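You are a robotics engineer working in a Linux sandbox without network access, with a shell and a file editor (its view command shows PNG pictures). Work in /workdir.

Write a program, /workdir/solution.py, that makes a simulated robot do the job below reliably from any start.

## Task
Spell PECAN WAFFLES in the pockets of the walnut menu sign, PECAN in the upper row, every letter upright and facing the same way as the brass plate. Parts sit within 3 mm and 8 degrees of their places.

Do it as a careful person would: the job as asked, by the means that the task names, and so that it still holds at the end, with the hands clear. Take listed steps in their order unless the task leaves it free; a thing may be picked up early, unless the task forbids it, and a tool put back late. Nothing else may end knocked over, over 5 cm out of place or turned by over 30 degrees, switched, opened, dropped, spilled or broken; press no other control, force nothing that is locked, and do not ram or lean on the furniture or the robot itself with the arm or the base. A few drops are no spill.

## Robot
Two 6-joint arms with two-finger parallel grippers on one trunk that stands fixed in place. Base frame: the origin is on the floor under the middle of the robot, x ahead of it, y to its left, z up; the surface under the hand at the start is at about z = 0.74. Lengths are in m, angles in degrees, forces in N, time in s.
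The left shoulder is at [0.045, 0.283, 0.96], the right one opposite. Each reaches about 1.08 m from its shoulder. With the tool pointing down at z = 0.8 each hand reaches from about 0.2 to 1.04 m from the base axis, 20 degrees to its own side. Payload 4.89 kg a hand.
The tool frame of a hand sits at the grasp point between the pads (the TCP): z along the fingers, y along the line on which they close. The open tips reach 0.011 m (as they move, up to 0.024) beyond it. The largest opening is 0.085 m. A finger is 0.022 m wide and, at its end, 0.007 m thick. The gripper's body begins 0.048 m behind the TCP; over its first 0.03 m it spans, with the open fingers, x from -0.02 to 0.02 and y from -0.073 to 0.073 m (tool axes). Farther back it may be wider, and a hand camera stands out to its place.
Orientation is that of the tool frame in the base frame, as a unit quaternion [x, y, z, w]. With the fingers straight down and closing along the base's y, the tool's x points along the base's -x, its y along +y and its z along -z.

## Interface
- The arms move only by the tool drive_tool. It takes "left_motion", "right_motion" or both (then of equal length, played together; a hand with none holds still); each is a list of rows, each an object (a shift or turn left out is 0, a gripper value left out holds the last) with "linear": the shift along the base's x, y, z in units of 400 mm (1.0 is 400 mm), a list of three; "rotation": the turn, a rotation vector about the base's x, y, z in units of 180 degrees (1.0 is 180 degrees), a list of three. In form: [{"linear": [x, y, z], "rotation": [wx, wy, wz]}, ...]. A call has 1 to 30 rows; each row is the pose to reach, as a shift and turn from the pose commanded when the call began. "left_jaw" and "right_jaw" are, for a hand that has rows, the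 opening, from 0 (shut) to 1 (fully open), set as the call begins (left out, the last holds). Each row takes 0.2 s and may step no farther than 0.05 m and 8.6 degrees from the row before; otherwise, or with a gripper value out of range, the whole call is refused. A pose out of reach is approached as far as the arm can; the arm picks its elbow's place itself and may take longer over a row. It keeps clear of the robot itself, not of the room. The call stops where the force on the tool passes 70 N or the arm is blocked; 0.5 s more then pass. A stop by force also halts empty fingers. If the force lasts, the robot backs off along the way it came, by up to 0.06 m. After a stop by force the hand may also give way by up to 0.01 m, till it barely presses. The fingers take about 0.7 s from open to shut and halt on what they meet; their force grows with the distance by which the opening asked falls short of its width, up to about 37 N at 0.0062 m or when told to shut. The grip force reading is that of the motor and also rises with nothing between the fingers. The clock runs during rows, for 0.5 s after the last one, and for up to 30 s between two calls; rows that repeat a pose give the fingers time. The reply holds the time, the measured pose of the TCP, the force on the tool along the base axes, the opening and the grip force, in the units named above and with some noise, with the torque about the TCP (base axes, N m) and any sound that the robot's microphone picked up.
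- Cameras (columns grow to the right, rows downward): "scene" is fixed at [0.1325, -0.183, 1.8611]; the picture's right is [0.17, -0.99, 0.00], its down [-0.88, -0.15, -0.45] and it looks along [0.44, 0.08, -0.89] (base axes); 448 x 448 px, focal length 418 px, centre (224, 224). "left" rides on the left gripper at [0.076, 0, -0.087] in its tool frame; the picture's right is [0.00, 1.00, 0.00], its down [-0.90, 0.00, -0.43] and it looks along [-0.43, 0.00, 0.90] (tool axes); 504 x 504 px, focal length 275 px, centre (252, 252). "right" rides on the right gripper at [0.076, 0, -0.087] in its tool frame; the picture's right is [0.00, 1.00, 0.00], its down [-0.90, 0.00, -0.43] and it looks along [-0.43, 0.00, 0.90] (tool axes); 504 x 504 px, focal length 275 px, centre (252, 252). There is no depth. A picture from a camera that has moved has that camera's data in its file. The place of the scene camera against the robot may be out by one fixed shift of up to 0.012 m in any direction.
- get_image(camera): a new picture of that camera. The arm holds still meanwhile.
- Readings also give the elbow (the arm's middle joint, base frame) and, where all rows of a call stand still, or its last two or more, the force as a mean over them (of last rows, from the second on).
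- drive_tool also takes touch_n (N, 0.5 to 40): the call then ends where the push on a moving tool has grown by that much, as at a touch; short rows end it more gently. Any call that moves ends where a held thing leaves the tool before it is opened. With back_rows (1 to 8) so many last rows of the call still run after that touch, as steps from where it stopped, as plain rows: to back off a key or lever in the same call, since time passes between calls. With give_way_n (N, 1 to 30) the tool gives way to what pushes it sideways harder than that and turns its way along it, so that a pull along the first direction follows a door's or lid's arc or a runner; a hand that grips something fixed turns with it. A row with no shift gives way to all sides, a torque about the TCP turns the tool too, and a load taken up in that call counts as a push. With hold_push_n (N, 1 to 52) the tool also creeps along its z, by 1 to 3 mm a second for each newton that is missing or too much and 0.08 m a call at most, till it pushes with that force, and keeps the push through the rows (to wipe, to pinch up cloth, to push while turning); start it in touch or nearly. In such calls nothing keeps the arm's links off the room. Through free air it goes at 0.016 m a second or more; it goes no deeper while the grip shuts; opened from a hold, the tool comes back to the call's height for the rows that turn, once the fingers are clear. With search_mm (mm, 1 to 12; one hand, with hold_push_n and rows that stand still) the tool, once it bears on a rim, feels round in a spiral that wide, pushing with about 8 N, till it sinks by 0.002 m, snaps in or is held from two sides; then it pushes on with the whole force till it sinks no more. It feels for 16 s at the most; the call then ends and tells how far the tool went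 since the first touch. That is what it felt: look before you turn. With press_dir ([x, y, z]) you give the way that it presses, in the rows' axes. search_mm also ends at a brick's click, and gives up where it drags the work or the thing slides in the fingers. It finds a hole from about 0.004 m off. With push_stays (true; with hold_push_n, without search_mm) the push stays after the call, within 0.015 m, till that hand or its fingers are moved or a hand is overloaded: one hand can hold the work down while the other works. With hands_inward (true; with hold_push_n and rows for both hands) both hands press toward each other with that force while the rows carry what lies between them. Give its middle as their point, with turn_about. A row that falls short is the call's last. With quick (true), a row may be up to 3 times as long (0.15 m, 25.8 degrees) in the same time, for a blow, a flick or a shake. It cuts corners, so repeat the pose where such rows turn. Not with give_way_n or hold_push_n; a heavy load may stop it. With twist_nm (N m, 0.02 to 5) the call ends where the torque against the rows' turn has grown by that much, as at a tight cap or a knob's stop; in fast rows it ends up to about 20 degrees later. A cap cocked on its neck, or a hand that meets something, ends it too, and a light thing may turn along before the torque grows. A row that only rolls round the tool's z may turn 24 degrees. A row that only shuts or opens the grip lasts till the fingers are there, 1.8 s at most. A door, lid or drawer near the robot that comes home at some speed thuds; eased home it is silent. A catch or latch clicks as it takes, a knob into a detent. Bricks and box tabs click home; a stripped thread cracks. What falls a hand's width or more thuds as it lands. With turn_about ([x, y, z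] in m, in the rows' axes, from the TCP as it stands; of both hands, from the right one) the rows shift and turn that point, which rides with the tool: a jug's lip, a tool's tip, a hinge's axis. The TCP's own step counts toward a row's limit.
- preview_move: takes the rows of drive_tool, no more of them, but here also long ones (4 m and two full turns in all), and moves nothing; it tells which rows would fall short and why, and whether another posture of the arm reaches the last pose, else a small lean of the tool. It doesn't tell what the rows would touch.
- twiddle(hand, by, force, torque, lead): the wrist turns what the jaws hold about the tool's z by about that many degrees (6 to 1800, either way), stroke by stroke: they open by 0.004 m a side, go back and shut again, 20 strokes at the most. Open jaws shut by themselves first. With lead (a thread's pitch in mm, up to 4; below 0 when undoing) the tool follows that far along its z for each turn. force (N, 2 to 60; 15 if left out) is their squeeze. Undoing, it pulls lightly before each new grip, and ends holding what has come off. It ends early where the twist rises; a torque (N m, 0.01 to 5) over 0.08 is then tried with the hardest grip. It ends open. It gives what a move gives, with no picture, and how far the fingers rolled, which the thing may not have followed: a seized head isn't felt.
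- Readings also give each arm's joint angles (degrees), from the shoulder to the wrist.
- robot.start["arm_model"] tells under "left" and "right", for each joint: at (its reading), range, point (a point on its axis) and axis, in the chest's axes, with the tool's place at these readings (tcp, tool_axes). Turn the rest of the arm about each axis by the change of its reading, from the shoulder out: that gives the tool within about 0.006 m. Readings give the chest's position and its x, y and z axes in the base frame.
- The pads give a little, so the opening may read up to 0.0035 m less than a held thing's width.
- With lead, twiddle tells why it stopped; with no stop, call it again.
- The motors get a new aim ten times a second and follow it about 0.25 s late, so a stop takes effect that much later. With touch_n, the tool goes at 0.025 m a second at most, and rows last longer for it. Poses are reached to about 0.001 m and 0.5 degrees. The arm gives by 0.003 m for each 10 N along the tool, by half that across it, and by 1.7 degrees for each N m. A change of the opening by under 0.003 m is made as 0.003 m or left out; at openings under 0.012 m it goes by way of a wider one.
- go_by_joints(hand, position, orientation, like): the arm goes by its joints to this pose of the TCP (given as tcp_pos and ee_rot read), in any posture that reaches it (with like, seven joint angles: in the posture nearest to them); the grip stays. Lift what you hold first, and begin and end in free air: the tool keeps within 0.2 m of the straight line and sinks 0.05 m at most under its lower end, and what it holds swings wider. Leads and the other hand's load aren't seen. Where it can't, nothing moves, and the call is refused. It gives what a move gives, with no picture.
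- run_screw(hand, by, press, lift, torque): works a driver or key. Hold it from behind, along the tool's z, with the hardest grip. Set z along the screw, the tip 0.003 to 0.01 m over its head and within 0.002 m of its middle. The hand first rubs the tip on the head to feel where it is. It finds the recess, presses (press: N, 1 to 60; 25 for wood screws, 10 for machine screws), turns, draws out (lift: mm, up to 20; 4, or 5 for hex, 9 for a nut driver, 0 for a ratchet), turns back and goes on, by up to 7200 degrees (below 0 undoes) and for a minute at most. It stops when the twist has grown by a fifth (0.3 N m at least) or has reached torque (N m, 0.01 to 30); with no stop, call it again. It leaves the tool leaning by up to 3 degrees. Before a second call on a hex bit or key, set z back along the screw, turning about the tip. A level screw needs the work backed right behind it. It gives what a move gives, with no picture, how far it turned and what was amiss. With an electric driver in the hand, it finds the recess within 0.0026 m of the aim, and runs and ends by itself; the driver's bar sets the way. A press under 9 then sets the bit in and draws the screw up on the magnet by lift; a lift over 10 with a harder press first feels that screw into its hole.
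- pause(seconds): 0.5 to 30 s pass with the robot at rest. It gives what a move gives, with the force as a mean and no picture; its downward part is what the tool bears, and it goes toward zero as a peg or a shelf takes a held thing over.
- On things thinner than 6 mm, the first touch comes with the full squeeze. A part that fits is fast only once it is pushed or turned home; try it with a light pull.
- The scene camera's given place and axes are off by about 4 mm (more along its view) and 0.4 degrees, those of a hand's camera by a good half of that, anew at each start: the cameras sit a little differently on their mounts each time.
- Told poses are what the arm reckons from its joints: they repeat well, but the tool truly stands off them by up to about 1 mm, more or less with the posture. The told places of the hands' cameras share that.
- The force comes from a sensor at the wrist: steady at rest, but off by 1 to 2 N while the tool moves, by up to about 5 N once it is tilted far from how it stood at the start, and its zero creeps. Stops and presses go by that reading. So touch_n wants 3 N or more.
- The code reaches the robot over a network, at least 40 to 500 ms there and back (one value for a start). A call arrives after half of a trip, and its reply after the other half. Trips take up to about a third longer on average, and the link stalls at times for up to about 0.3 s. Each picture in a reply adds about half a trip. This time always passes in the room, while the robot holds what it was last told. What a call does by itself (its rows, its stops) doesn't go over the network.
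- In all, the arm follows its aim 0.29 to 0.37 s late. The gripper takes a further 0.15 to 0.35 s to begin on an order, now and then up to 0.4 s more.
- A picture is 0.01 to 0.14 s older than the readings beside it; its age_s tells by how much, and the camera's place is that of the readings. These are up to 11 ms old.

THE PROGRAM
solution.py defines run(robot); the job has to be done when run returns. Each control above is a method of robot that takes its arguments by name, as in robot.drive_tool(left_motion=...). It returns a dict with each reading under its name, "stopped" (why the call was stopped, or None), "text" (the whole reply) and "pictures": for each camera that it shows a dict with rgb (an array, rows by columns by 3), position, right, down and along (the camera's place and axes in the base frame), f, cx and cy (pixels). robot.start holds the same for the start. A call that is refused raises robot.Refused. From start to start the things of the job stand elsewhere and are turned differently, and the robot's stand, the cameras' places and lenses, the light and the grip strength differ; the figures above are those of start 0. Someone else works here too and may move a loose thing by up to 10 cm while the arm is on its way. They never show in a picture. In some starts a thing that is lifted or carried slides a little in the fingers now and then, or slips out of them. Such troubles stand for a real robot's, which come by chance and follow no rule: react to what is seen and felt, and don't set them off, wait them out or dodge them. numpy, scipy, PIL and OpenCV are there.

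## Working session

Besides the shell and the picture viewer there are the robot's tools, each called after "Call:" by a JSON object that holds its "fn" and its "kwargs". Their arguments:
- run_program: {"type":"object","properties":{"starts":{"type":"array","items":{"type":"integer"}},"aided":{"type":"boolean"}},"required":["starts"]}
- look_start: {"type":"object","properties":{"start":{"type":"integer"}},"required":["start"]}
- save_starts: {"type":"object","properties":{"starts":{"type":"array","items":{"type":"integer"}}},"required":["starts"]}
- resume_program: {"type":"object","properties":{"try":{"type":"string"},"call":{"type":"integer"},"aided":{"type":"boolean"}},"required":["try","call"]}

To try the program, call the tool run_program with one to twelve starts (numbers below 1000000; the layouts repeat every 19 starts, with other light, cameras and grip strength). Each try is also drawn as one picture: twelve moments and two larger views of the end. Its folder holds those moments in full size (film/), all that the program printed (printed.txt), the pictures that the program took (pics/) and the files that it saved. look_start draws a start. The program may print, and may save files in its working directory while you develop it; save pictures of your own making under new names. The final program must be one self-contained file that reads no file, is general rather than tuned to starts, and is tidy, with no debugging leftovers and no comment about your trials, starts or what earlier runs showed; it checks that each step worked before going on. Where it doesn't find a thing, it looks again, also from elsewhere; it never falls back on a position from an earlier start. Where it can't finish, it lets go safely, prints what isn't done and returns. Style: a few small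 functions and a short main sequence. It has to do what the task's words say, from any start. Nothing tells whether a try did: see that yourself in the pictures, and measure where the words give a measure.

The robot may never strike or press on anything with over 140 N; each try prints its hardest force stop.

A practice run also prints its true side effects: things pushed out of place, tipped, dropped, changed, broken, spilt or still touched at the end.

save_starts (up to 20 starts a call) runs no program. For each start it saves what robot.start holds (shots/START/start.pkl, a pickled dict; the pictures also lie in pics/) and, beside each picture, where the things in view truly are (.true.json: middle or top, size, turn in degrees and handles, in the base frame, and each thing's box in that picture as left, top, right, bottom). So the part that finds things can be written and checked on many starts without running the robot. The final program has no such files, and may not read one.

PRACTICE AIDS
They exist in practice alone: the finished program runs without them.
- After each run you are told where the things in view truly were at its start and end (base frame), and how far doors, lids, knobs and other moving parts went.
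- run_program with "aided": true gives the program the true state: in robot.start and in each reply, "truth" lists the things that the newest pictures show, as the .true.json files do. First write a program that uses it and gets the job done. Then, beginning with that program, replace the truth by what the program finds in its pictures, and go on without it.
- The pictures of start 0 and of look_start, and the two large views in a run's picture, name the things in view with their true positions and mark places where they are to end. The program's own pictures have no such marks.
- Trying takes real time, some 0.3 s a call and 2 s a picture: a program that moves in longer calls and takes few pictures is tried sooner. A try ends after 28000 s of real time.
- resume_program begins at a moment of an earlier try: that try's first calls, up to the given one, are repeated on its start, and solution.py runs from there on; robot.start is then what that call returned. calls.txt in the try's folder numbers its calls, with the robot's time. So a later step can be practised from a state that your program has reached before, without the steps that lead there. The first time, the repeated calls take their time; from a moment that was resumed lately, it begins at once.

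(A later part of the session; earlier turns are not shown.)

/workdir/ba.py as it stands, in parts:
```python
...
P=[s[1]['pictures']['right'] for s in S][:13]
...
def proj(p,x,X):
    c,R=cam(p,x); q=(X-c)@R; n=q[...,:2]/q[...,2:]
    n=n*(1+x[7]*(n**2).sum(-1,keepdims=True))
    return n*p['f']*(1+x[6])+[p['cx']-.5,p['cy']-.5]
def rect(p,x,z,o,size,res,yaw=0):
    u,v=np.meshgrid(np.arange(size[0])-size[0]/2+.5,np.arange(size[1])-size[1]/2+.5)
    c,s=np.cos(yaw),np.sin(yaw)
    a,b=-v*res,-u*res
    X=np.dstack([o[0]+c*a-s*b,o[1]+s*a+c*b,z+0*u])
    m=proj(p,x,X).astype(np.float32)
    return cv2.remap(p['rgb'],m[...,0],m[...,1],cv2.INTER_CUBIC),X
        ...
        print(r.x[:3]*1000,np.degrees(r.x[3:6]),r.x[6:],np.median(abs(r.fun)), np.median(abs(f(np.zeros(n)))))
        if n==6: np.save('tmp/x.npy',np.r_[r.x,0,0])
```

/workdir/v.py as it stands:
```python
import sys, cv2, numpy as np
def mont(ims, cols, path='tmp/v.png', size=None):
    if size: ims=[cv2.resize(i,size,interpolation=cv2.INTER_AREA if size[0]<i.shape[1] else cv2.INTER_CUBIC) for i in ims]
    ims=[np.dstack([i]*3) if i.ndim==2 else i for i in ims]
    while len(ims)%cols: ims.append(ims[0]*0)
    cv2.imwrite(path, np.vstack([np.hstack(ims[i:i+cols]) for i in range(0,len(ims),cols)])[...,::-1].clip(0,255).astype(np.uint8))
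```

View /workdir/tmp/v.png

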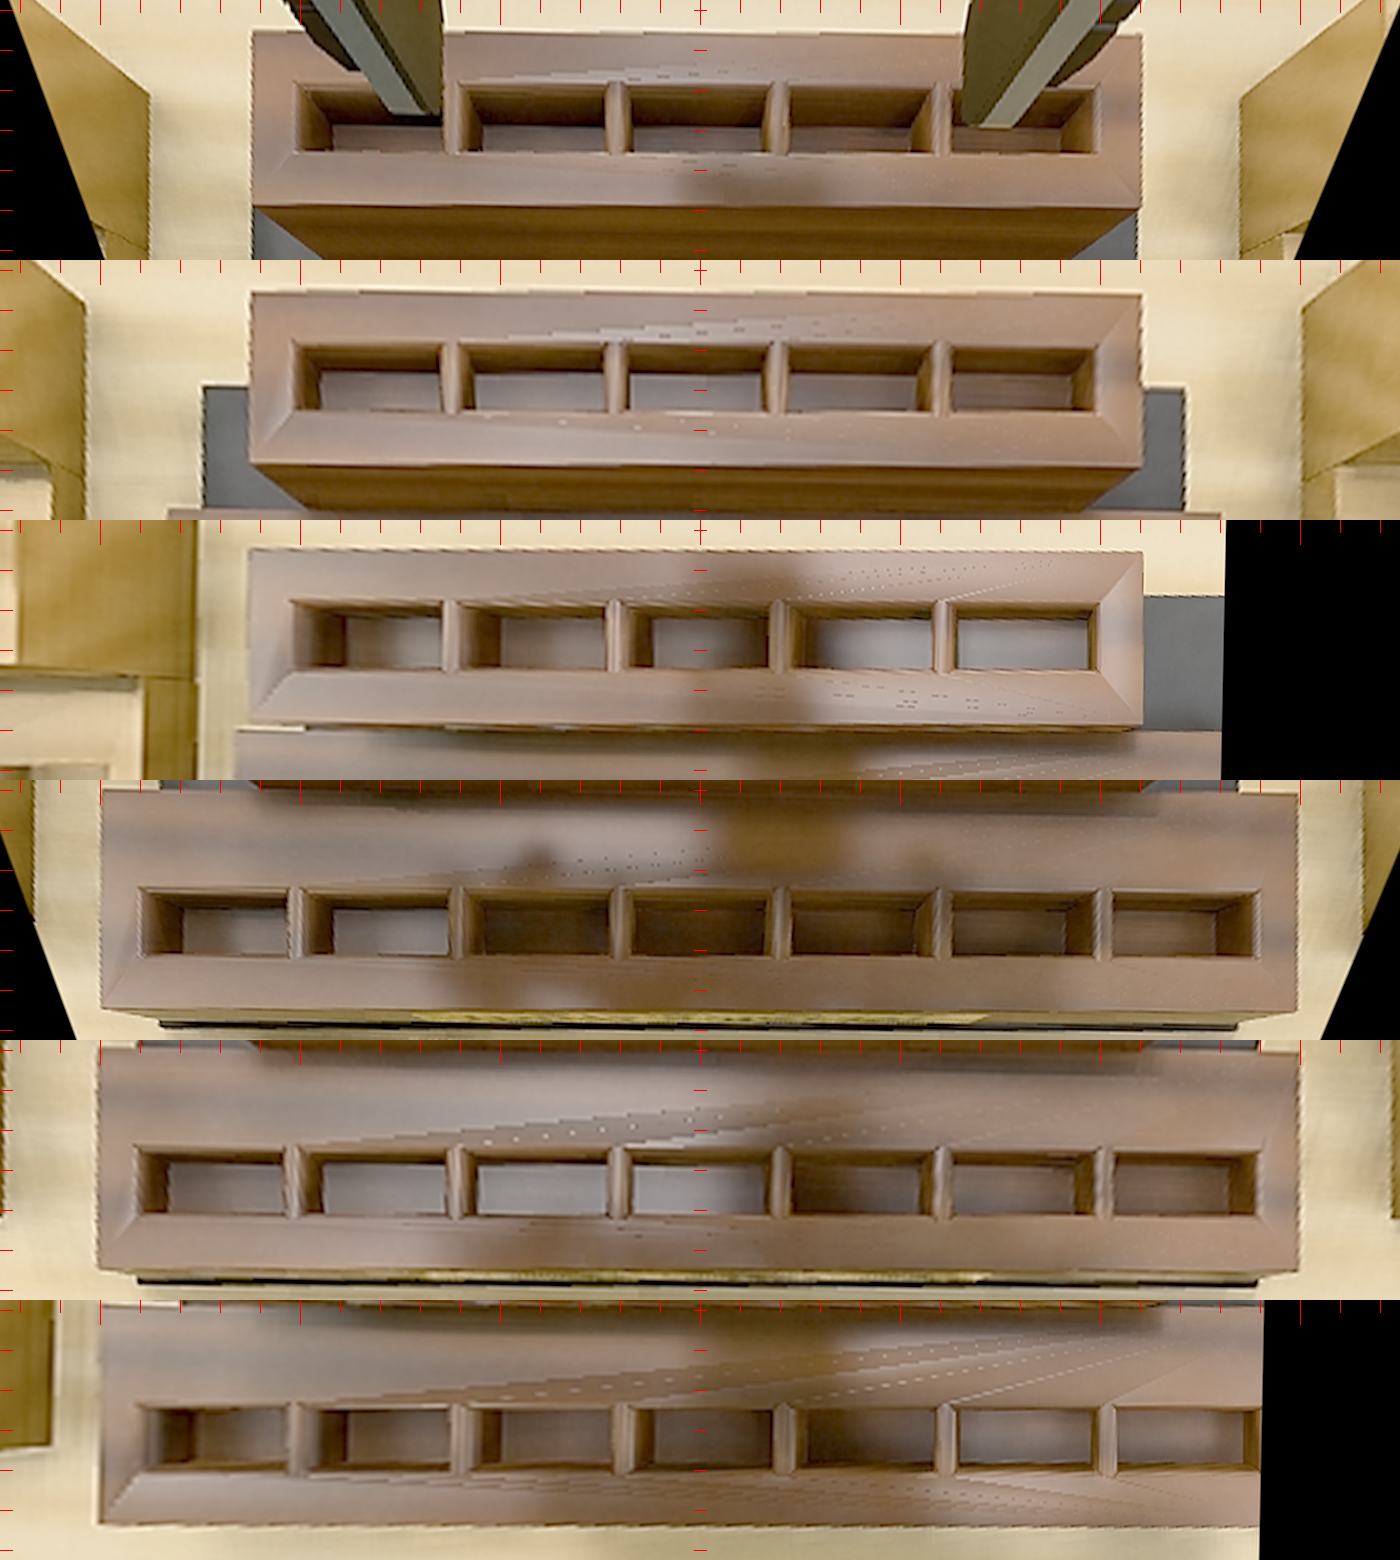

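```bash
cd /workdir; cat > t2.py <<'E'
from ba import *
from scipy.ndimage import map_coordinates, gaussian_filter
G=[gaussian_filter(p['rgb'].astype(float).mean(2),.6) for p in P]
# params: cam6, x,y,yaw, upper(L, v0, v1, z), lower(L,v0,v1,z), plate (L, v0,v1, ztop)
def edges(q):
    x,y,yaw=q[:3]; c,s=np.cos(yaw),np.sin(yaw); out=[]
    for b,(L,v0,v1,z) in enumerate(q[3:].reshape(-1,4)):
        C=np.array([[v0,-L/2,z],[v0,L/2,z],[v1,L/2,z],[v1,-L/2,z]])
        C=np.c_[x+c*C[:,0]-s*C[:,1],y+s*C[:,0]+c*C[:,1],C[:,2]]
        for k in range(4):
            t=np.linspace(.06,.94,24 if k%2==0 else 10)[:,None]
            out.append((C[k]+(C[(k+1)%4]-C[k])*t, np.tile(C[(k+1)%4]-C[k],(len(t),1))))
    return np.vstack([o[0] for o in out]),np.vstack([o[1] for o in out])
x=np.load('tmp/x.npy')[:6]
q=np.array([.706,-.037,np.radians(1),.223,.006,.049,.808,.304,-.05,.004,.774])
ids=range(8)
for it,rng in enumerate((4,3,2,2,1.5)):
    X,D=edges(q); obs=[]
    for i in ids:
        xx=np.r_[x,0,0]
        u=proj(P[i],xx,X); t=proj(P[i],xx,X+D*.01)-u; n=t[:,::-1]*[1,-1]/np.linalg.norm(t,axis=1,keepdims=True)
        s=np.arange(-rng,rng+.01,.1); pts=u[:,None]+n[:,None]*s[:,None]
        f=lambda d:map_coordinates(G[i],(pts+n[:,None]*d)[...,::-1].transpose(2,0,1),order=1)
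        g=abs(f(.75)-f(-.75)); k=g.argmax(1); ok=(g.max(1)>25)&(k>0)&(k<len(s)-1)&(u.min(1)>5)&(u[:,0]<499)&(u[:,1]<290)
        w=np.clip(g-g.max(1,keepdims=True)*.7,0,None)+1e-9; off=(w*s).sum(1)/w.sum(1)
        obs.append((i,ok,(u+n*off[:,None])[ok],n[ok]))
    def res(y):
        qq=y[6:].copy(); X,_=edges(qq)
        return np.r_[np.concatenate([((proj(P[i],np.r_[y[:6],0,0],X[ok])-u)*n).sum(1) for i,ok,u,n in obs]),(qq[5]+qq[8])*1e4+10]
    r=least_squares(res,np.r_[x,q],loss='cauchy',f_scale=.3,x_scale=1e-3); x,q=r.x[:6],r.x[6:]
    print(len(r.fun),np.median(abs(r.fun)).round(3),(x[:3]*1e3).round(2),np.degrees(x[3:]).round(2),(q*1e3).round(1))
k=0
for i,ok,u,n in obs:
    e=r.fun[k:k+len(u)]; k+=len(u); print(i,len(u),np.median(abs(e)).round(2))
np.save('tmp/x.npy',np.r_[x,0,0]); np.save('tmp/q.npy',q)
# pocket profiles
for z,v,ids in ((q[6],.027,(0,4,2,5)),(q[10],-.027,(0,4,2,5))):
  for i in ids:
    o=(q[0]+v*np.cos(q[2]),q[1]+v*np.sin(q[2]))
    im,_=rect(P[i],np.r_[x,0,0],z,o,(3200,400),0.0001,q[2]); g=im.astype(float).mean(2)
    pr=g[:,1480:1720].mean(1); d=gaussian_filter(np.gradient(pr),2)
    from scipy.signal import find_peaks
    print('v',i,[(round(v*1e3-(k-199.5)*.1,1),round(d[k]*10)) for k in find_peaks(abs(d),height=.4)[0]])
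    pr=g[150:250].mean(0); d=gaussian_filter(np.gradient(pr),2)
    print('   u',[(round((k-1599.5)*.1,1)) for k in find_peaks(d*(1 if 1 else -1),height=.8)[0]], [(round((k-1599.5)*.1,1)) for k in find_peaks(-d,height=.8)[0]])
E
python3 t2.py | sed 's/np.float64//g'; cat > t3.py <<'E'
import json,numpy as np
for s in range(19):
    T={}
    for c in ('scene','right','left'):
        for t in json.load(open(f'shots/{s}/pics/000_{c}.true.json'))['things']: T[(t['name'],tuple(t['centre']))]=t
    F=sorted([t for t in T.values() if t['name']=='letter f tile'],key=lambda t:t['centre'][1])[0]; W=[t for t in T.values() if t['name']=='letter w tile'][0]; R=[t for t in T.values() if t['name']=='letter r tile'][0]
    d=np.subtract(F['centre'],W['centre']); yaw=np.arctan2(d[1],d[0])-np.pi/2; V=np.array([np.cos(yaw),np.sin(yaw)]);U=np.array([-V[1],V[0]])
    o=(np.add(F['centre'],R['centre'])/2)[:2]-V*.059
    print(s,o.round(3),round(np.degrees(yaw),1),' '.join('%s(%d,%d)'%(t['name'].split()[1][0],(np.array(t['centre'][:2])-o)@V*1e3,(np.array(t['centre'][:2])-o)@U*1e3) for t in T.values() if t['centre'][2]<.776 or s==1))
E
python3 t3.py
```

```text
652 0.157 [ 1.16 -2.04  0.37] [-0.04 -0.18  0.17] [706.7 -36.4  14.1 224.5   5.9  49.6 807.5 304.4 -50.6   5.3 773.7]
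666 0.155 [ 1.18 -2.15  0.38] [-0.07 -0.19  0.19] [706.7 -36.4  13.4 224.5   5.8  49.6 807.5 304.4 -50.6   5.4 773.7]
650 0.143 [ 1.19 -2.16  0.35] [-0.07 -0.19  0.19] [706.7 -36.4  13.4 224.5   5.8  49.6 807.5 304.3 -50.6   5.3 773.8]
648 0.143 [ 1.19 -2.15  0.36] [-0.07 -0.19  0.2 ] [706.7 -36.4  13.4 224.5   5.8  49.6 807.5 304.3 -50.6   5.3 773.8]
644 0.14 [ 1.2  -2.14  0.41] [-0.06 -0.19  0.19] [706.7 -36.4  13.4 224.5   5.8  49.6 807.5 304.3 -50.6   5.3 773.8]
0 106 0.1
1 65 0.19
2 62 0.11
3 54 0.24
4 80 0.19
5 62 0.15
6 116 0.13
7 98 0.12
v 0 [((41.2), 20), ((39.6), -7), ((37.8), 17), ((36.4), -83), ((33.2), -5), ((29.6), -6), ((28.2), 71), ((27.0), -18), ((25.8), 4), ((20.4), -13), ((19.4), 64), ((18.2), -43), ((17.2), 6), ((12.8), 8)]
   u [(-153.2), (-125.2), (-122.8), (-111.0), (-102.6), (-94.2), (-63.8), (-61.8), (-55.4), (-22.5), (-21.8), (-16.6), (15.0), (17.8), (21.7), (56.6), (59.6), (62.4), (65.2), (100.4), (112.2), (123.2), (153.6)] [(-154.5), (-151.8), (-124.0), (-112.2), (-101.2), (-65.0), (-59.6), (-56.8), (-19.0), (-17.8), (-15.4), (16.2), (20.7), (22.7), (55.2), (61.4), (63.8), (94.4), (102.2), (110.8), (113.4), (121.8), (124.4), (152.2)]
v 4 [((41.2), 15), ((39.4), -4), ((37.8), 29), ((36.6), -98), ((35.0), -17), ((32.2), -8), ((28.0), -10), ((27.0), 64), ((25.8), -10), ((25.0), 4), ((23.6), 6), ((21.6), 6), ((20.2), -17), ((19.2), 95), ((18.2), -49), ((16.2), -4), ((14.6), -8), ((11.6), -5)]
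   u [(-145.0), (-113.6), (-111.6), (-102.6), (-93.2), (-64.0), (-61.8), (-54.8), (-23.0), (-21.2), (-16.4), (16.7), (18.4), (21.6), (24.0), (56.4), (59.2), (62.4), (65.0), (100.0), (112.2), (142.8), (145.0)] [(-146.2), (-144.0), (-112.6), (-101.6), (-100.2), (-98.2), (-59.8), (-59.4), (-58.2), (-24.2), (-19.0), (-18.2), (-18.0), (15.6), (20.6), (22.7), (54.4), (61.0), (63.8), (92.8), (102.0), (111.2), (113.2), (143.8)]
v 2 [((40.8), -9), ((36.8), -17), ((36.2), 7), ((35.4), -41), ((33.0), -7), ((32.0), 24), ((28.6), 5), ((20.4), -6), ((19.2), 30), ((12.5), -7)]
   u [(-126.0), (-112.6), (-88.2), (-64.0), (-49.4), (-22.5), (-20.7), (-10.9), (18.2), (20.2), (34.8), (36.2), (59.8), (61.0), (63.4), (65.8), (97.4), (99.4), (100.6), (101.6), (113.0)] [(-128.0), (-123.8), (-114.0), (-102.0), (-97.1), (-65.2), (-62.8), (-60.0), (-57.6), (-55.6), (-48.2), (-24.0), (-21.5), (-19.6), (-17.2), (-15.8), (-9.8), (19.4), (21.6), (23.2), (24.4), (27.2), (59.0), (62.6), (64.2), (98.1), (112.2), (132.4)]
v 5 [((37.2), 12), ((36.2), -56), ((34.6), -18), ((33.0), -12), ((32.2), 15), ((21.0), -6), ((19.6), 73), ((18.4), -13)]
   u [(-131.0), (-112.0), (-102.4), (-101.0), (-98.1), (-66.6), (-64.8), (-63.6), (-62.6), (-60.4), (-59.0), (-26.4), (-24.8), (-23.2), (-21.8), (-19.2), (-17.4), (15.2), (17.8), (21.8), (23.8), (48.4), (55.6), (58.6), (62.2), (65.2), (100.1), (103.2), (112.4), (123.2), (126.2)] [(-112.8), (-111.4), (-101.6), (-100.4), (-99.6), (-98.8), (-97.4), (-65.9), (-61.6), (-61.0), (-59.8), (-58.4), (-27.2), (-21.0), (-18.2), (19.6), (20.7), (22.8), (49.6), (61.0), (63.6), (87.9), (101.9), (111.0), (113.8), (124.6)]
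v 0 [((-9.8), -13), ((-12.8), -6), ((-13.8), -5), ((-15.6), 7), ((-17.6), 14), ((-19.6), -58), ((-21.6), -16), ((-24.4), 64), ((-25.6), -14), ((-27.8), 4), ((-35.4), 9), ((-36.4), -36), ((-37.4), 10), ((-39.0), 8), ((-41.4), -6), ((-43.2), -5)]
   u [(-153.5), (-150.8), (-143.2), (-133.8), (-104.4), (-102.4), (-94.8), (-63.0), (-61.6), (-55.6), (-21.2), (-16.2), (18.8), (60.0), (100.6), (103.4), (106.0), (141.2), (152.2)] [(-152.2), (-141.8), (-140.2), (-105.6), (-103.2), (-101.2), (-99.4), (-64.2), (-60.4), (-58.4), (-54.2), (-23.8), (-19.8), (-18.2), (-15.0), (16.4), (20.7), (23.2), (55.6), (61.6), (63.6), (94.9), (102.2), (104.6), (134.0), (143.0), (150.8), (153.5)]
v 4 [((-10.0), -6), ((-11.8), -4), ((-12.6), -5), ((-17.4), 11), ((-18.4), 13), ((-19.4), -70), ((-20.8), -4), ((-22.0), -9), ((-24.0), -11), ((-25.0), 56), ((-26.0), -13), ((-32.4), -4), ((-35.0), -4), ((-36.8), 21), ((-37.6), -7)]
   u [(-153.6), (-151.4), (-143.2), (-132.6), (-104.6), (-102.4), (-94.0), (-63.4), (-61.8), (-55.2), (-22.7), (-21.2), (-16.6), (16.8), (18.4), (19.4), (22.0), (59.2), (60.2), (100.1), (103.6), (106.0), (141.6), (152.0)] [(-152.5), (-142.2), (-140.5), (-139.2), (-106.2), (-103.6), (-101.4), (-99.8), (-98.1), (-92.9), (-60.6), (-58.8), (-23.7), (-19.8), (-17.7), (-15.6), (20.6), (23.0), (61.2), (64.0), (93.8), (102.0), (104.8), (132.4), (142.8), (151.0), (153.2)]
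v 2 [((-10.3), -11), ((-13.8), -5), ((-17.0), 5), ((-20.4), -28), ((-21.6), 5), ((-34.4), -14), ((-36.6), 30), ((-39.0), -8)]
   u [(-157.6), (-154.8), (-151.5), (-128.4), (-105.0), (-89.9), (-63.8), (-61.4), (-50.8), (-22.8), (-20.4), (-18.4), (-12.0), (18.0), (22.0), (59.6), (63.2), (65.4), (100.6), (103.8), (105.8), (139.2), (141.0)] [(-153.2), (-143.8), (-142.2), (-138.2), (-137.0), (-107.2), (-102.8), (-99.0), (-97.6), (-88.4), (-62.4), (-60.2), (-58.2), (-56.2), (-49.7), (-24.2), (-19.2), (-17.4), (-16.0), (17.0), (21.2), (23.6), (26.6), (58.6), (62.2), (64.2), (98.4), (104.8), (137.0), (141.6)]
v 5 [((-18.4), 10), ((-19.6), -45), ((-36.6), 28)]
   u [(-142.2), (-137.2), (-104.6), (-103.4), (-101.0), (-98.6), (-64.4), (-62.6), (-60.2), (-58.4), (-25.5), (-23.7), (-23.0), (-22.2), (-19.6), (-17.0), (15.8), (17.8), (21.2), (58.8), (60.2), (65.2), (100.4), (101.6), (103.4), (106.4), (141.0), (142.6), (152.0)] [(-141.0), (-139.6), (-137.8), (-136.6), (-105.4), (-104.0), (-101.9), (-100.0), (-65.4), (-59.2), (-26.6), (-18.6), (16.7), (22.5), (51.1), (57.2), (63.8), (89.1), (105.0), (128.0), (150.4), (153.6)]
0 [ 0.644 -0.157] -7.3 a(-2,473) a(-53,344) c(-120,469) l(-74,-205) n(-106,-477) p(-144,-283) l(24,305)
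1 [ 0.706 -0.037] 1.0 a(2,481) a(68,442) c(-42,338) e(59,388) e(59,332) f(58,276) f(58,220) l(-13,-221) n(-80,-254) p(-122,-351) s(59,-276) w(58,-388) r(59,-220) m(0,0) b(-13,276) b(42,0)
2 [ 0.59  -0.003] -4.5 a(-51,245) a(-53,317) c(38,461) n(-106,-239) p(-12,-466) l(23,305)
3 [ 0.625 -0.017] 7.6 a(-51,252) a(11,483) c(-55,412) n(-83,-445) p(-51,-340) l(23,304)
4 [0.611 0.065] 3.1 a(-80,452) c(42,484) l(-60,-204) n(-90,-473) p(-83,-250) b(42,0)
5 [0.622 0.045] -2.8 a(-72,459) c(-52,193) l(-124,-240) n(-146,-408) p(-58,-415)
6 [0.648 0.002] -6.6 a(-53,311) a(-74,428) c(-54,243) n(-108,-349) p(-75,-294)
7 [0.697 0.01 ] 2.3 a(6,453) a(-68,460) c(-54,204) l(-101,-205) n(-106,-419) p(-64,-248) b(43,0)
8 [0.704 0.056] -14.3 a(-55,249) a(-51,184) c(-2,471) n(-128,-386) p(-20,-429) l(23,-305)Traceback (most recent call last):
  File "/workdir/t3.py", line 6, in <module>
    F=sorted([t for t in T.values() if t['name']=='letter f tile'],key=lambda t:t['centre'][1])[0]; W=[t for t in T.values() if t['name']=='letter w tile'][0]; R=[t for t in T.values() if t['name']=='letter r tile'][0]
                                                                                                                                                                  ~~~~~~~~~~~~~~~~~~~~~~~~~~~~~~~~~~~~~~~~~~~~~~~~~~~~~^^^
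IndexError: list index out of range
```

```bash
cd /workdir
cat > core.py <<'E'
import cv2
import numpy as np
from scipy.ndimage import map_coordinates
from scipy.optimize import least_squares
from scipy.spatial.transform import Rotation as Rot

TABLE_Z = 0.74
UP = np.array([0.0, 0.0, 1.0])
SIGN_TOPS = [((-0.0227, 0, 0.0338), (0.028, 0.1522)), ((0.0277, 0, 0.0675), (0.0219, 0.1123))]

def pose(p=(0, 0, 0), R=np.eye(3)):
    T = np.eye(4)
    T[:3, :3], T[:3, 3] = R, p
    return T

def turn(axis, degrees):
    return Rot.from_rotvec(np.multiply(axis, degrees), degrees=True).as_matrix()

def nudge(T, x):
    return T @ pose(x[:3], Rot.from_rotvec(x[3:]).as_matrix())

def apply(T, X):
    return X @ T[:3, :3].T + T[:3, 3]

inv = np.linalg.inv
DOWN = np.diag([-1.0, 1.0, -1.0])

def hand_down(p, yaw=0.0, lean=0.0):
    return pose(p, turn(UP, yaw) @ turn((0, -1, 0), lean) @ DOWN)

def heading(v):
    return np.degrees(np.arctan2(v[1], v[0]))

def wrap(a):
    return (a + 180) % 360 - 180

class View:
    def __init__(self, picture, fix=np.zeros(6)):
        self.rgb = picture['rgb']
        self.gray = cv2.GaussianBlur(self.rgb.astype(np.float32) @ np.float32([.2, .3, .5]), (0, 0), 0.6)
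        self.told = pose(picture['position'], Rot.from_matrix(np.array([picture[k] for k in ('right', 'down', 'along')]).T).as_matrix())
        self.f, self.c = picture['f'], np.array([picture['cx'], picture['cy']]) - 0.5
        self.T = nudge(self.told, fix)

    def pixels(self, X, T=None):
        T = self.T if T is None else T
        q = (X - T[:3, 3]) @ T[:3, :3]
        return q[..., :2] / np.maximum(q[..., 2:], 1e-3) * self.f + self.c

    def shows(self, uv):
        u, v = uv[..., 0], uv[..., 1]
        side = abs(u - self.c[0])
        return (side < 246) & (v > 5) & ((v < 287) | ((side < 85) & (v < 425)))

    def flat(self, image, T, half, step):
        a, b = (np.arange(-h + step / 2, h, step) for h in half)
        X = np.dstack(np.meshgrid(a, b, [0.0]))
        uv = self.pixels(apply(T, X)).astype(np.float32)
        return cv2.remap(image, uv[..., 0], uv[..., 1], cv2.INTER_LINEAR), self.shows(uv)

def outline(centre, half, spacing):
    """Points along a level rectangle, and the edge's direction at each."""
    corners = np.array([(-1, -1), (1, -1), (1, 1), (-1, 1), (-1, -1)]) * half
    pts, dirs = [], []
    for a, b in zip(corners, corners[1:]):
        n = np.linalg.norm(b - a)
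        for t in np.linspace(0.1, 0.9, max(int(n / spacing), 5)):
            pts.append(np.r_[a + t * (b - a), 0] + centre)
            dirs.append(np.r_[(b - a) / n, 0])
    return np.array(pts), np.array(dirs)

def find_edges(view, X, D, reach, polarity):
    uv = view.pixels(X)
    t = view.pixels(X + 0.002 * D) - uv
    n = t[:, ::-1] * (1, -1) / np.linalg.norm(t, axis=1, keepdims=True)
    s = np.arange(-reach - 0.75, reach + 0.76, 0.25)
    line = map_coordinates(view.gray, (uv[:, None] + n[:, None] * s[:, None]).T[::-1], order=1, mode='nearest').T
    g, s = polarity * (line[:, 6:] - line[:, :-6]), s[3:-3]
    peak = (g * (1 - 0.3 * (s / reach) ** 2)).argmax(1)
    top = g[np.arange(len(g)), peak]
    w = np.clip(g - 0.6 * top[:, None], 1e-9, None) * (abs(s - s[peak, None]) <= 1.5)
    ok = view.shows(uv) & (top > 6) & (abs(s[peak]) < reach)
    return ok, uv + n * ((w * s).sum(1) / w.sum(1))[:, None], n, top

def fit_sign(views, T, fix, calibrate):
    X, D = (np.vstack(a) for a in zip(*(outline(c, h, 0.006) for c, h in SIGN_TOPS)))
    for reach in (10, 6, 4, 2.5, 2):
        for v in views:
            v.T = nudge(v.told, fix)
        found = [find_edges(v, apply(T, X), D @ T[:3, :3].T, reach, -1) for v in views]
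        def misfit(x):
            P = apply(nudge(T, np.r_[x[:3], 0, 0, x[3]]), X)
            r = [(((v.pixels(P, nudge(v.told, fix + x[4:] * calibrate)) - uv) * n).sum(1))[ok & (g > 20)] for v, (ok, uv, n, g) in zip(views, found)]
            return np.r_[np.concatenate(r), (fix + x[4:]) * calibrate * 60, x[2] * (not calibrate) * 1e4]
        r = least_squares(misfit, np.zeros(10), loss='cauchy', f_scale=reach / 6, x_scale=1e-3)
        T, fix = nudge(T, np.r_[r.x[:3], 0, 0, r.x[3]]), fix + r.x[4:] * calibrate
    return T, fix, (abs(r.fun) < 0.6).sum() / len(X) / len(views), np.median(abs(r.fun))

def spot_sign(view):
    best = (0,)
    centre = view.T[:3, 3] + (0.1, 0, 0)
    for yaw in range(-90, 90, 3):
        T = pose((*centre[:2], TABLE_Z + 0.04), turn(UP, yaw))
        img, seen = view.flat(np.log(view.gray + 10), T, (0.45, 0.45), 0.003)
        img[~seen] = np.nan
        def box(w, h, dx=0, dy=0):
            s = cv2.blur(np.nan_to_num(img), (w, h)) / np.maximum(k := cv2.blur(seen.astype(np.float32), (w, h)), 1e-3)
            return np.roll(np.where(k > 0.4, s, np.nan), (-dy, -dx), (0, 1))
        inner = np.max([box(26, 24, 0, dy) for dy in (-32, -11, 11, 32)], 0)
        outer = np.min([box(4, 80, -23), box(4, 80, 25), box(28, 4, 0, -56), box(28, 4, 0, 56)], 0)
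        score = np.nan_to_num(outer - inner)
        j, i = np.unravel_index(score.argmax(), score.shape)
        if score[j, i] > best[0]:
            best = (score[j, i], T @ pose(((i - 149.5) * 0.003, (j - 149.5) * 0.003, -0.04)))
    return best

class Arm:
    def __init__(self, robot, side):
        self.robot, self.side, self.fix = robot, side, np.zeros(6)
        self.sign = 1 if side == 'left' else -1
        self.base = np.add(robot.start['arm_model'][side]['point'][0], robot.start['chest position'])
        self.read(robot.start)

    def read(self, reply):
        self.T = pose(reply[self.side + '_tcp_pos'], Rot.from_quat(reply[self.side + '_ee_rot']).as_matrix())
        self.width, self.stopped, self.reply = reply[self.side + '_width'], reply['stopped'], reply

    def split(self, T):
        swing = Rot.align_vectors([T[:3, 2]], [-UP])[0]
        d = T[:3, 3] - self.base
        mid = heading(d) + self.sign * np.degrees(np.arcsin(0.127 / np.hypot(*d[:2])))
        yaw = heading(-swing.inv().apply(T[:3, 0]))
        return np.r_[T[:3, 3], swing.as_rotvec(degrees=True), mid + wrap(yaw - mid)]

    def move(self, T, speed=0.2, jaw=None, **options):
        a, b = self.split(self.T), self.split(T)
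        d = b - a
        n = int(np.ceil(1.5 * max(np.linalg.norm(d[:3]) / (0.2 * speed), (np.linalg.norm(d[3:6]) + abs(d[6])) / 8)))
        t = np.r_[np.arange(1, n + 1) / max(n, 1), 1]
        path = [pose(q[:3], turn(q[3:6], 1) @ turn(UP, q[6]) @ DOWN) for q in a + d * (t * t * (3 - 2 * t))[:, None]]
        if jaw is not None:
            options[self.side + '_jaw'] = jaw / 0.085
        origin = self.T
        for i in range(0, len(path), 21):
            rows = [{'linear': list((P[:3, 3] - origin[:3, 3]) / 0.4),
                     'rotation': list(Rot.from_matrix(P[:3, :3] @ origin[:3, :3].T).as_rotvec() / np.pi)} for P in path[i:i + 21]]
            self.read(self.robot.drive_tool(**{self.side + '_motion': rows}, **options))
            origin = path[i:i + 21][-1]
            if self.stopped:
                break

    def look(self):
        p = self.robot.get_image(camera=self.side)['pictures'][self.side]
        self.last = p
        return View(p, self.fix)
E
cat > collect.py <<'E'

def run(robot):
    import pickle
    arms = {s: Arm(robot, s) for s in ('left', 'right')}
    log = {'truth': {}, 'pics': []}
    def park(a): a.move(hand_down((0.45, 0.45 * a.sign, 1.05)))
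    def snap(a, T, tag):
        a.move(T)
        e = inv(T) @ a.T
        r = robot.get_image(camera=a.side)
        for t in r.get('truth', []) if not isinstance(r.get('truth'), dict) else r['truth'].get('things', []):
            log['truth'][(t['name'], tuple(t['centre']))] = t
        log['pics'].append((a.side, tag, r['pictures'][a.side], a.T))
        if np.linalg.norm(e[:3, 3]) > 0.001: print('off', tag, np.round(e[:3, 3] * 1e3, 1))
        return View(r['pictures'][a.side], a.fix)
    park(arms['left'])
    v = snap(arms['right'], hand_down((0.68, -0.05, 1.05)), 'over')
    score, S = spot_sign(v)
    fits = [fit_sign([v], S @ pose(R=turn(UP, k)), np.zeros(6), False) for k in (0, 180)]
    S = max(fits, key=lambda f: f[2])[0]
    print('coarse', round(score, 2), [round(f[2], 2) for f in fits], S[:3, 3].round(4))
    for side in ('right', 'left'):
        a = arms[side]
        views = [snap(a, S @ hand_down((v, u * a.sign, z), yaw, lean), 'cal') for v, u, z, yaw, lean in
                 [(0.02, 0, 0.2, 0, 0), (-0.02, 0, 0.2, -90, 0), (-0.02, 0, 0.16, 0, 20), (-0.02, 0, 0.2, 90, 0)]]
        S1, a.fix, sup, med = fit_sign(views, S, np.zeros(6), True)
        print(side, S1[:3, 3].round(4), round(heading(S1[:3, 0]), 2), (a.fix[:3] * 1e3).round(1), np.degrees(a.fix[3:]).round(2), round(sup, 2), round(med, 2))
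        log[side] = (S1, a.fix)
        for v, u in [(-0.1, 0.1), (0.02, 0.27), (-0.1, 0.27), (-0.1, 0.44), (0.04, 0.44)]:
            snap(a, S @ hand_down((v, u * a.sign, 0.21)), 'survey')
        for t in list(log['truth'].values()):
            if 'tile' in t['name'] and t['centre'][2] < 0.776 and (apply(inv(S), np.array(t['centre']))[1] > 0) == (side == 'left'):
                for k in (90, -90, 0):
                    yaw = wrap(t['yaw'] + 90 + k)
                    if abs(yaw) > 135: continue
                    snap(a, hand_down((*t['centre'][:2], 0.885), yaw), 'close')
        a.move(hand_down((*a.T[:2, 3], 0.95)))
        park(a)
    pickle.dump(log, open('log.pkl', 'wb'))
E
cat core.py collect.py > solution.py
```

```text
(no output)
```

Call:
{"fn": "run_program", "kwargs": {"starts": [3], "aided": true}}

```text
start 3: the program ran to its end; ended at 127 s after 69 calls; force stops 0; side effects: none; picture: runs/005_start3/film.png
truly, at the start (base frame, m): letter a tile middle [0.54, 0.227, 0.775], turned 165.0 degrees; letter a tile middle [0.572, 0.464, 0.747], turned -177.0 degrees; letter c tile middle [0.515, 0.385, 0.775], turned -27.0 degrees; letter e tile middle [0.632, 0.376, 0.809], turned -82.0 degrees; letter e tile middle [0.64, 0.321, 0.809], turned -82.0 degrees; letter f tile middle [0.647, 0.265, 0.809], turned -82.0 degrees; letter f tile middle [0.654, 0.21, 0.809], turned -82.0 degrees; letter l tile middle [0.641, -0.238, 0.781], turned -82.0 degrees; letter n tile middle [0.601, -0.47, 0.767], turned -159.0 degrees; letter p tile middle [0.619, -0.361, 0.775], turned -169.0 degrees; letter s tile middle [0.72, -0.284, 0.809], turned -82.0 degrees; letter w tile middle [0.735, -0.395, 0.809], turned -82.0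 degrees; letter r tile middle [0.713, -0.228, 0.809], turned -82.0 degrees; left letter holder middle [0.608, 0.288, 0.77], turned -82.0 degrees; letter b tile middle [0.576, 0.256, 0.781], turned -82.0 degrees; walnut menu sign middle [0.626, -0.017, 0.778], turned -82.0 degrees
truly, at the end (base frame, m): letter a tile middle [0.54, 0.227, 0.775], turned 165.0 degrees; letter a tile middle [0.572, 0.464, 0.747], turned -177.0 degrees; letter c tile middle [0.515, 0.385, 0.775], turned -27.0 degrees; letter e tile middle [0.632, 0.376, 0.809], turned -82.0 degrees; letter e tile middle [0.64, 0.321, 0.809], turned -82.0 degrees; letter f tile middle [0.647, 0.265, 0.809], turned -82.0 degrees; letter f tile middle [0.654, 0.21, 0.809], turned -82.0 degrees; letter l tile middle [0.641, -0.238, 0.781], turned -82.0 degrees; letter n tile middle [0.601, -0.47, 0.767], turned -159.0 degrees; letter p tile middle [0.619, -0.361, 0.775], turned -169.0 degrees; letter s tile middle [0.72, -0.284, 0.809], turned -82.0 degrees; letter w tile middle [0.735, -0.395, 0.809], turned -82.0 degrees; letter o tile middle [0.656, -0.349, 0.781], turned -82.0 degrees; letter b tile middle [0.576, 0.256, 0.781], turned -82.0 degrees; left letter holder middle [0.608, 0.288, 0.77], turned -82.0 degrees; letter t tile middle [0.727, -0.339, 0.809], turned -82.0 degrees
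coarse 0.67 [np.float64(0.13), np.float64(0.1)] [ 0.6188 -0.0364  0.74  ]
right [ 0.6206 -0.0274  0.7425] -0.18 [-11.5  12.4  -5. ] [ 2.22  2.75 -0.68] 0.07 0.82
off survey [ 1.  -0.3 -0.3]
off close [ 0.8  0.1 -0.6]
off close [-0.  -0.9  0.4]
off cal [-0.  -0.8 -0.7]
left [ 0.6201 -0.0338  0.7469] 0.39 [-14.3  20.    1.3] [ 3.51  3.22 -0.35] 0.05 0.94
off survey [0.1 1.2 0. ]
```

```bash
cd /workdir; cat > t4.py <<'E'
from core import *; from v import mont; import pickle
L=pickle.load(open('runs/005_start3/log.pkl','rb'))
v=View(L['pics'][0][2]); sc,S=spot_sign(v); print(sc,S[:3,3],heading(S[:3,0]))
X, D = (np.vstack(a) for a in zip(*(outline(c, h, 0.006) for c, h in SIGN_TOPS)))
def draw(v,S):
    im=v.rgb.copy()
    ok,uv,n,g=find_edges(v,apply(S,X),D@S[:3,:3].T,6,-1)
    for p,q,k in zip(v.pixels(apply(S,X)),uv,n):
        cv2.circle(im,tuple(p.round().astype(int)),1,(255,0,0),-1); cv2.line(im,tuple(p.round().astype(int)),tuple((p+k*5).round().astype(int)),(0,255,0))
    return im
T=pose((.626,-.017,.74),turn(UP,7.7))
mont([draw(v,S),draw(v,T)],2)
E
python3 t4.py
```

```text
0.67343044 [ 0.61890969 -0.03733555  0.74      ] -3.0000000000000004
```

View /workdir/tmp/v.png

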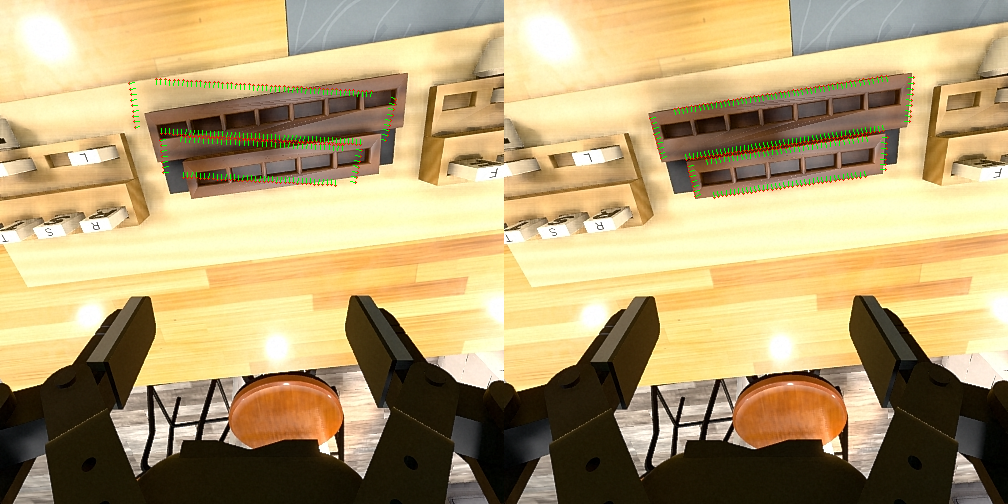

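```bash
cd /workdir; python3 - <<'E'
import re
s=open('core.py').read()
a=s.index('def spot_sign'); b=s.index('class Arm')
s=s[:a]+'''def rectangles(view, mask, z):
    """Centre, heading of the long side, sides and fill of each patch of the mask, as if it lay level at height z."""
    for c in cv2.findContours(mask.astype(np.uint8), cv2.RETR_LIST, cv2.CHAIN_APPROX_NONE)[0]:
        if len(c) < 30 or cv2.contourArea(c, True) > 0:
            continue
        rays = np.c_[(c[:, 0] - view.c) / view.f, np.ones(len(c))] @ view.T[:3, :3].T
        if rays[:, 2].max() > -0.3:
            continue
        xy = np.float32(view.T[:2, 3] + rays[:, :2] * (z - view.T[2, 3]) / rays[:, 2:])
        centre, (a, b), angle = cv2.minAreaRect(xy * 1000)
        if min(a, b) > 0:
            yield np.array(centre) / 1000, angle + 90 * (b > a), max(a, b) / 1000, min(a, b) / 1000, cv2.contourArea(xy * 1000) / (a * b)

def spot_sign(view):
    fits = []
    for level in np.median(view.gray[:280]) * np.array([0.45, 0.6, 0.75]):
        for centre, angle, a, b, fill in rectangles(view, cv2.morphologyEx(np.uint8(view.gray < level), cv2.MORPH_OPEN, np.ones((5, 5))), TABLE_Z + 0.035):
            if 0.27 < a < 0.34 and 0.08 < b < 0.15 and fill > 0.7:
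                fits += [fit_sign([view], pose((*centre, TABLE_Z), turn(UP, angle + k)), np.zeros(6), False) for k in (-90, 90)]
    return max(fits, key=lambda f: f[2], default=None), [round(float(f[2]), 2) for f in fits]

'''+s[b:]
open('core.py','w').write(s)
s=open('collect.py').read()
a=s.index('    score, S = spot_sign'); b=s.index("    for side in ('right', 'left'):\n        a = arms")
s=s[:a]+'''    fit, sups = spot_sign(v)
    S = fit[0]
    print('coarse', sups, S[:3, 3].round(4))
'''+s[b:]
open('collect.py','w').write(s)
E
cat core.py collect.py > solution.py
cat > t4.py <<'E'
from core import *; from v import mont; import pickle
L=pickle.load(open('runs/005_start3/log.pkl','rb'))
v=View(L['pics'][0][2]); f,s=spot_sign(v); S=f[0]; print(s,S[:3,3],heading(S[:3,0]))
for side in ('right','left'):
    V=[View(p[2]) for p in L['pics'] if p[0]==side and p[1]=='cal']
    S1,fix,sup,med=fit_sign(V,S,np.zeros(6),True); print(S1[:3,3].round(4),heading(S1[:3,0]),(fix[:3]*1e3).round(1),np.degrees(fix[3:]).round(2),sup,med)
E
python3 t4.py
```

```text
[0.52, 0.31] [ 0.62567124 -0.01908575  0.74001145] 7.629501407752458
[ 0.6259 -0.0167  0.747 ] 7.273358158292932 [ 2.5  6.7 -3.4] [ 0.37 -0.36  0.21] 0.38349514563106796 0.18322343640748223
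[ 0.627  -0.0173  0.7461] 2.7969685036343104 [16.   4.8 -7.5] [-0.09 -4.06  3.22] 0.33495145631067963 0.1999781882591606
```

```bash
cd /workdir; cat >> t4.py <<'E'
X, D = (np.vstack(a) for a in zip(*(outline(c, h, 0.006) for c, h in SIGN_TOPS)))
def draw(v,S):
    im=v.rgb.copy()
    ok,uv,n,g=find_edges(v,apply(S,X),D@S[:3,:3].T,6,-1)
    for p,q,k,gg in zip(v.pixels(apply(S,X)),uv,ok,g):
        cv2.circle(im,tuple(p.round().astype(int)),1,(255,0,0),-1)
        if k and gg>20: cv2.circle(im,tuple(q.round().astype(int)),1,(0,255,0),-1)
    return im[:400]
T=pose((.626,-.017,.74),turn(UP,7.6))
mont([draw(View(p[2]),T) for p in L['pics'] if p[1]=='cal'],4)
E
python3 t4.py >/dev/null
```

```text
(no output)
```

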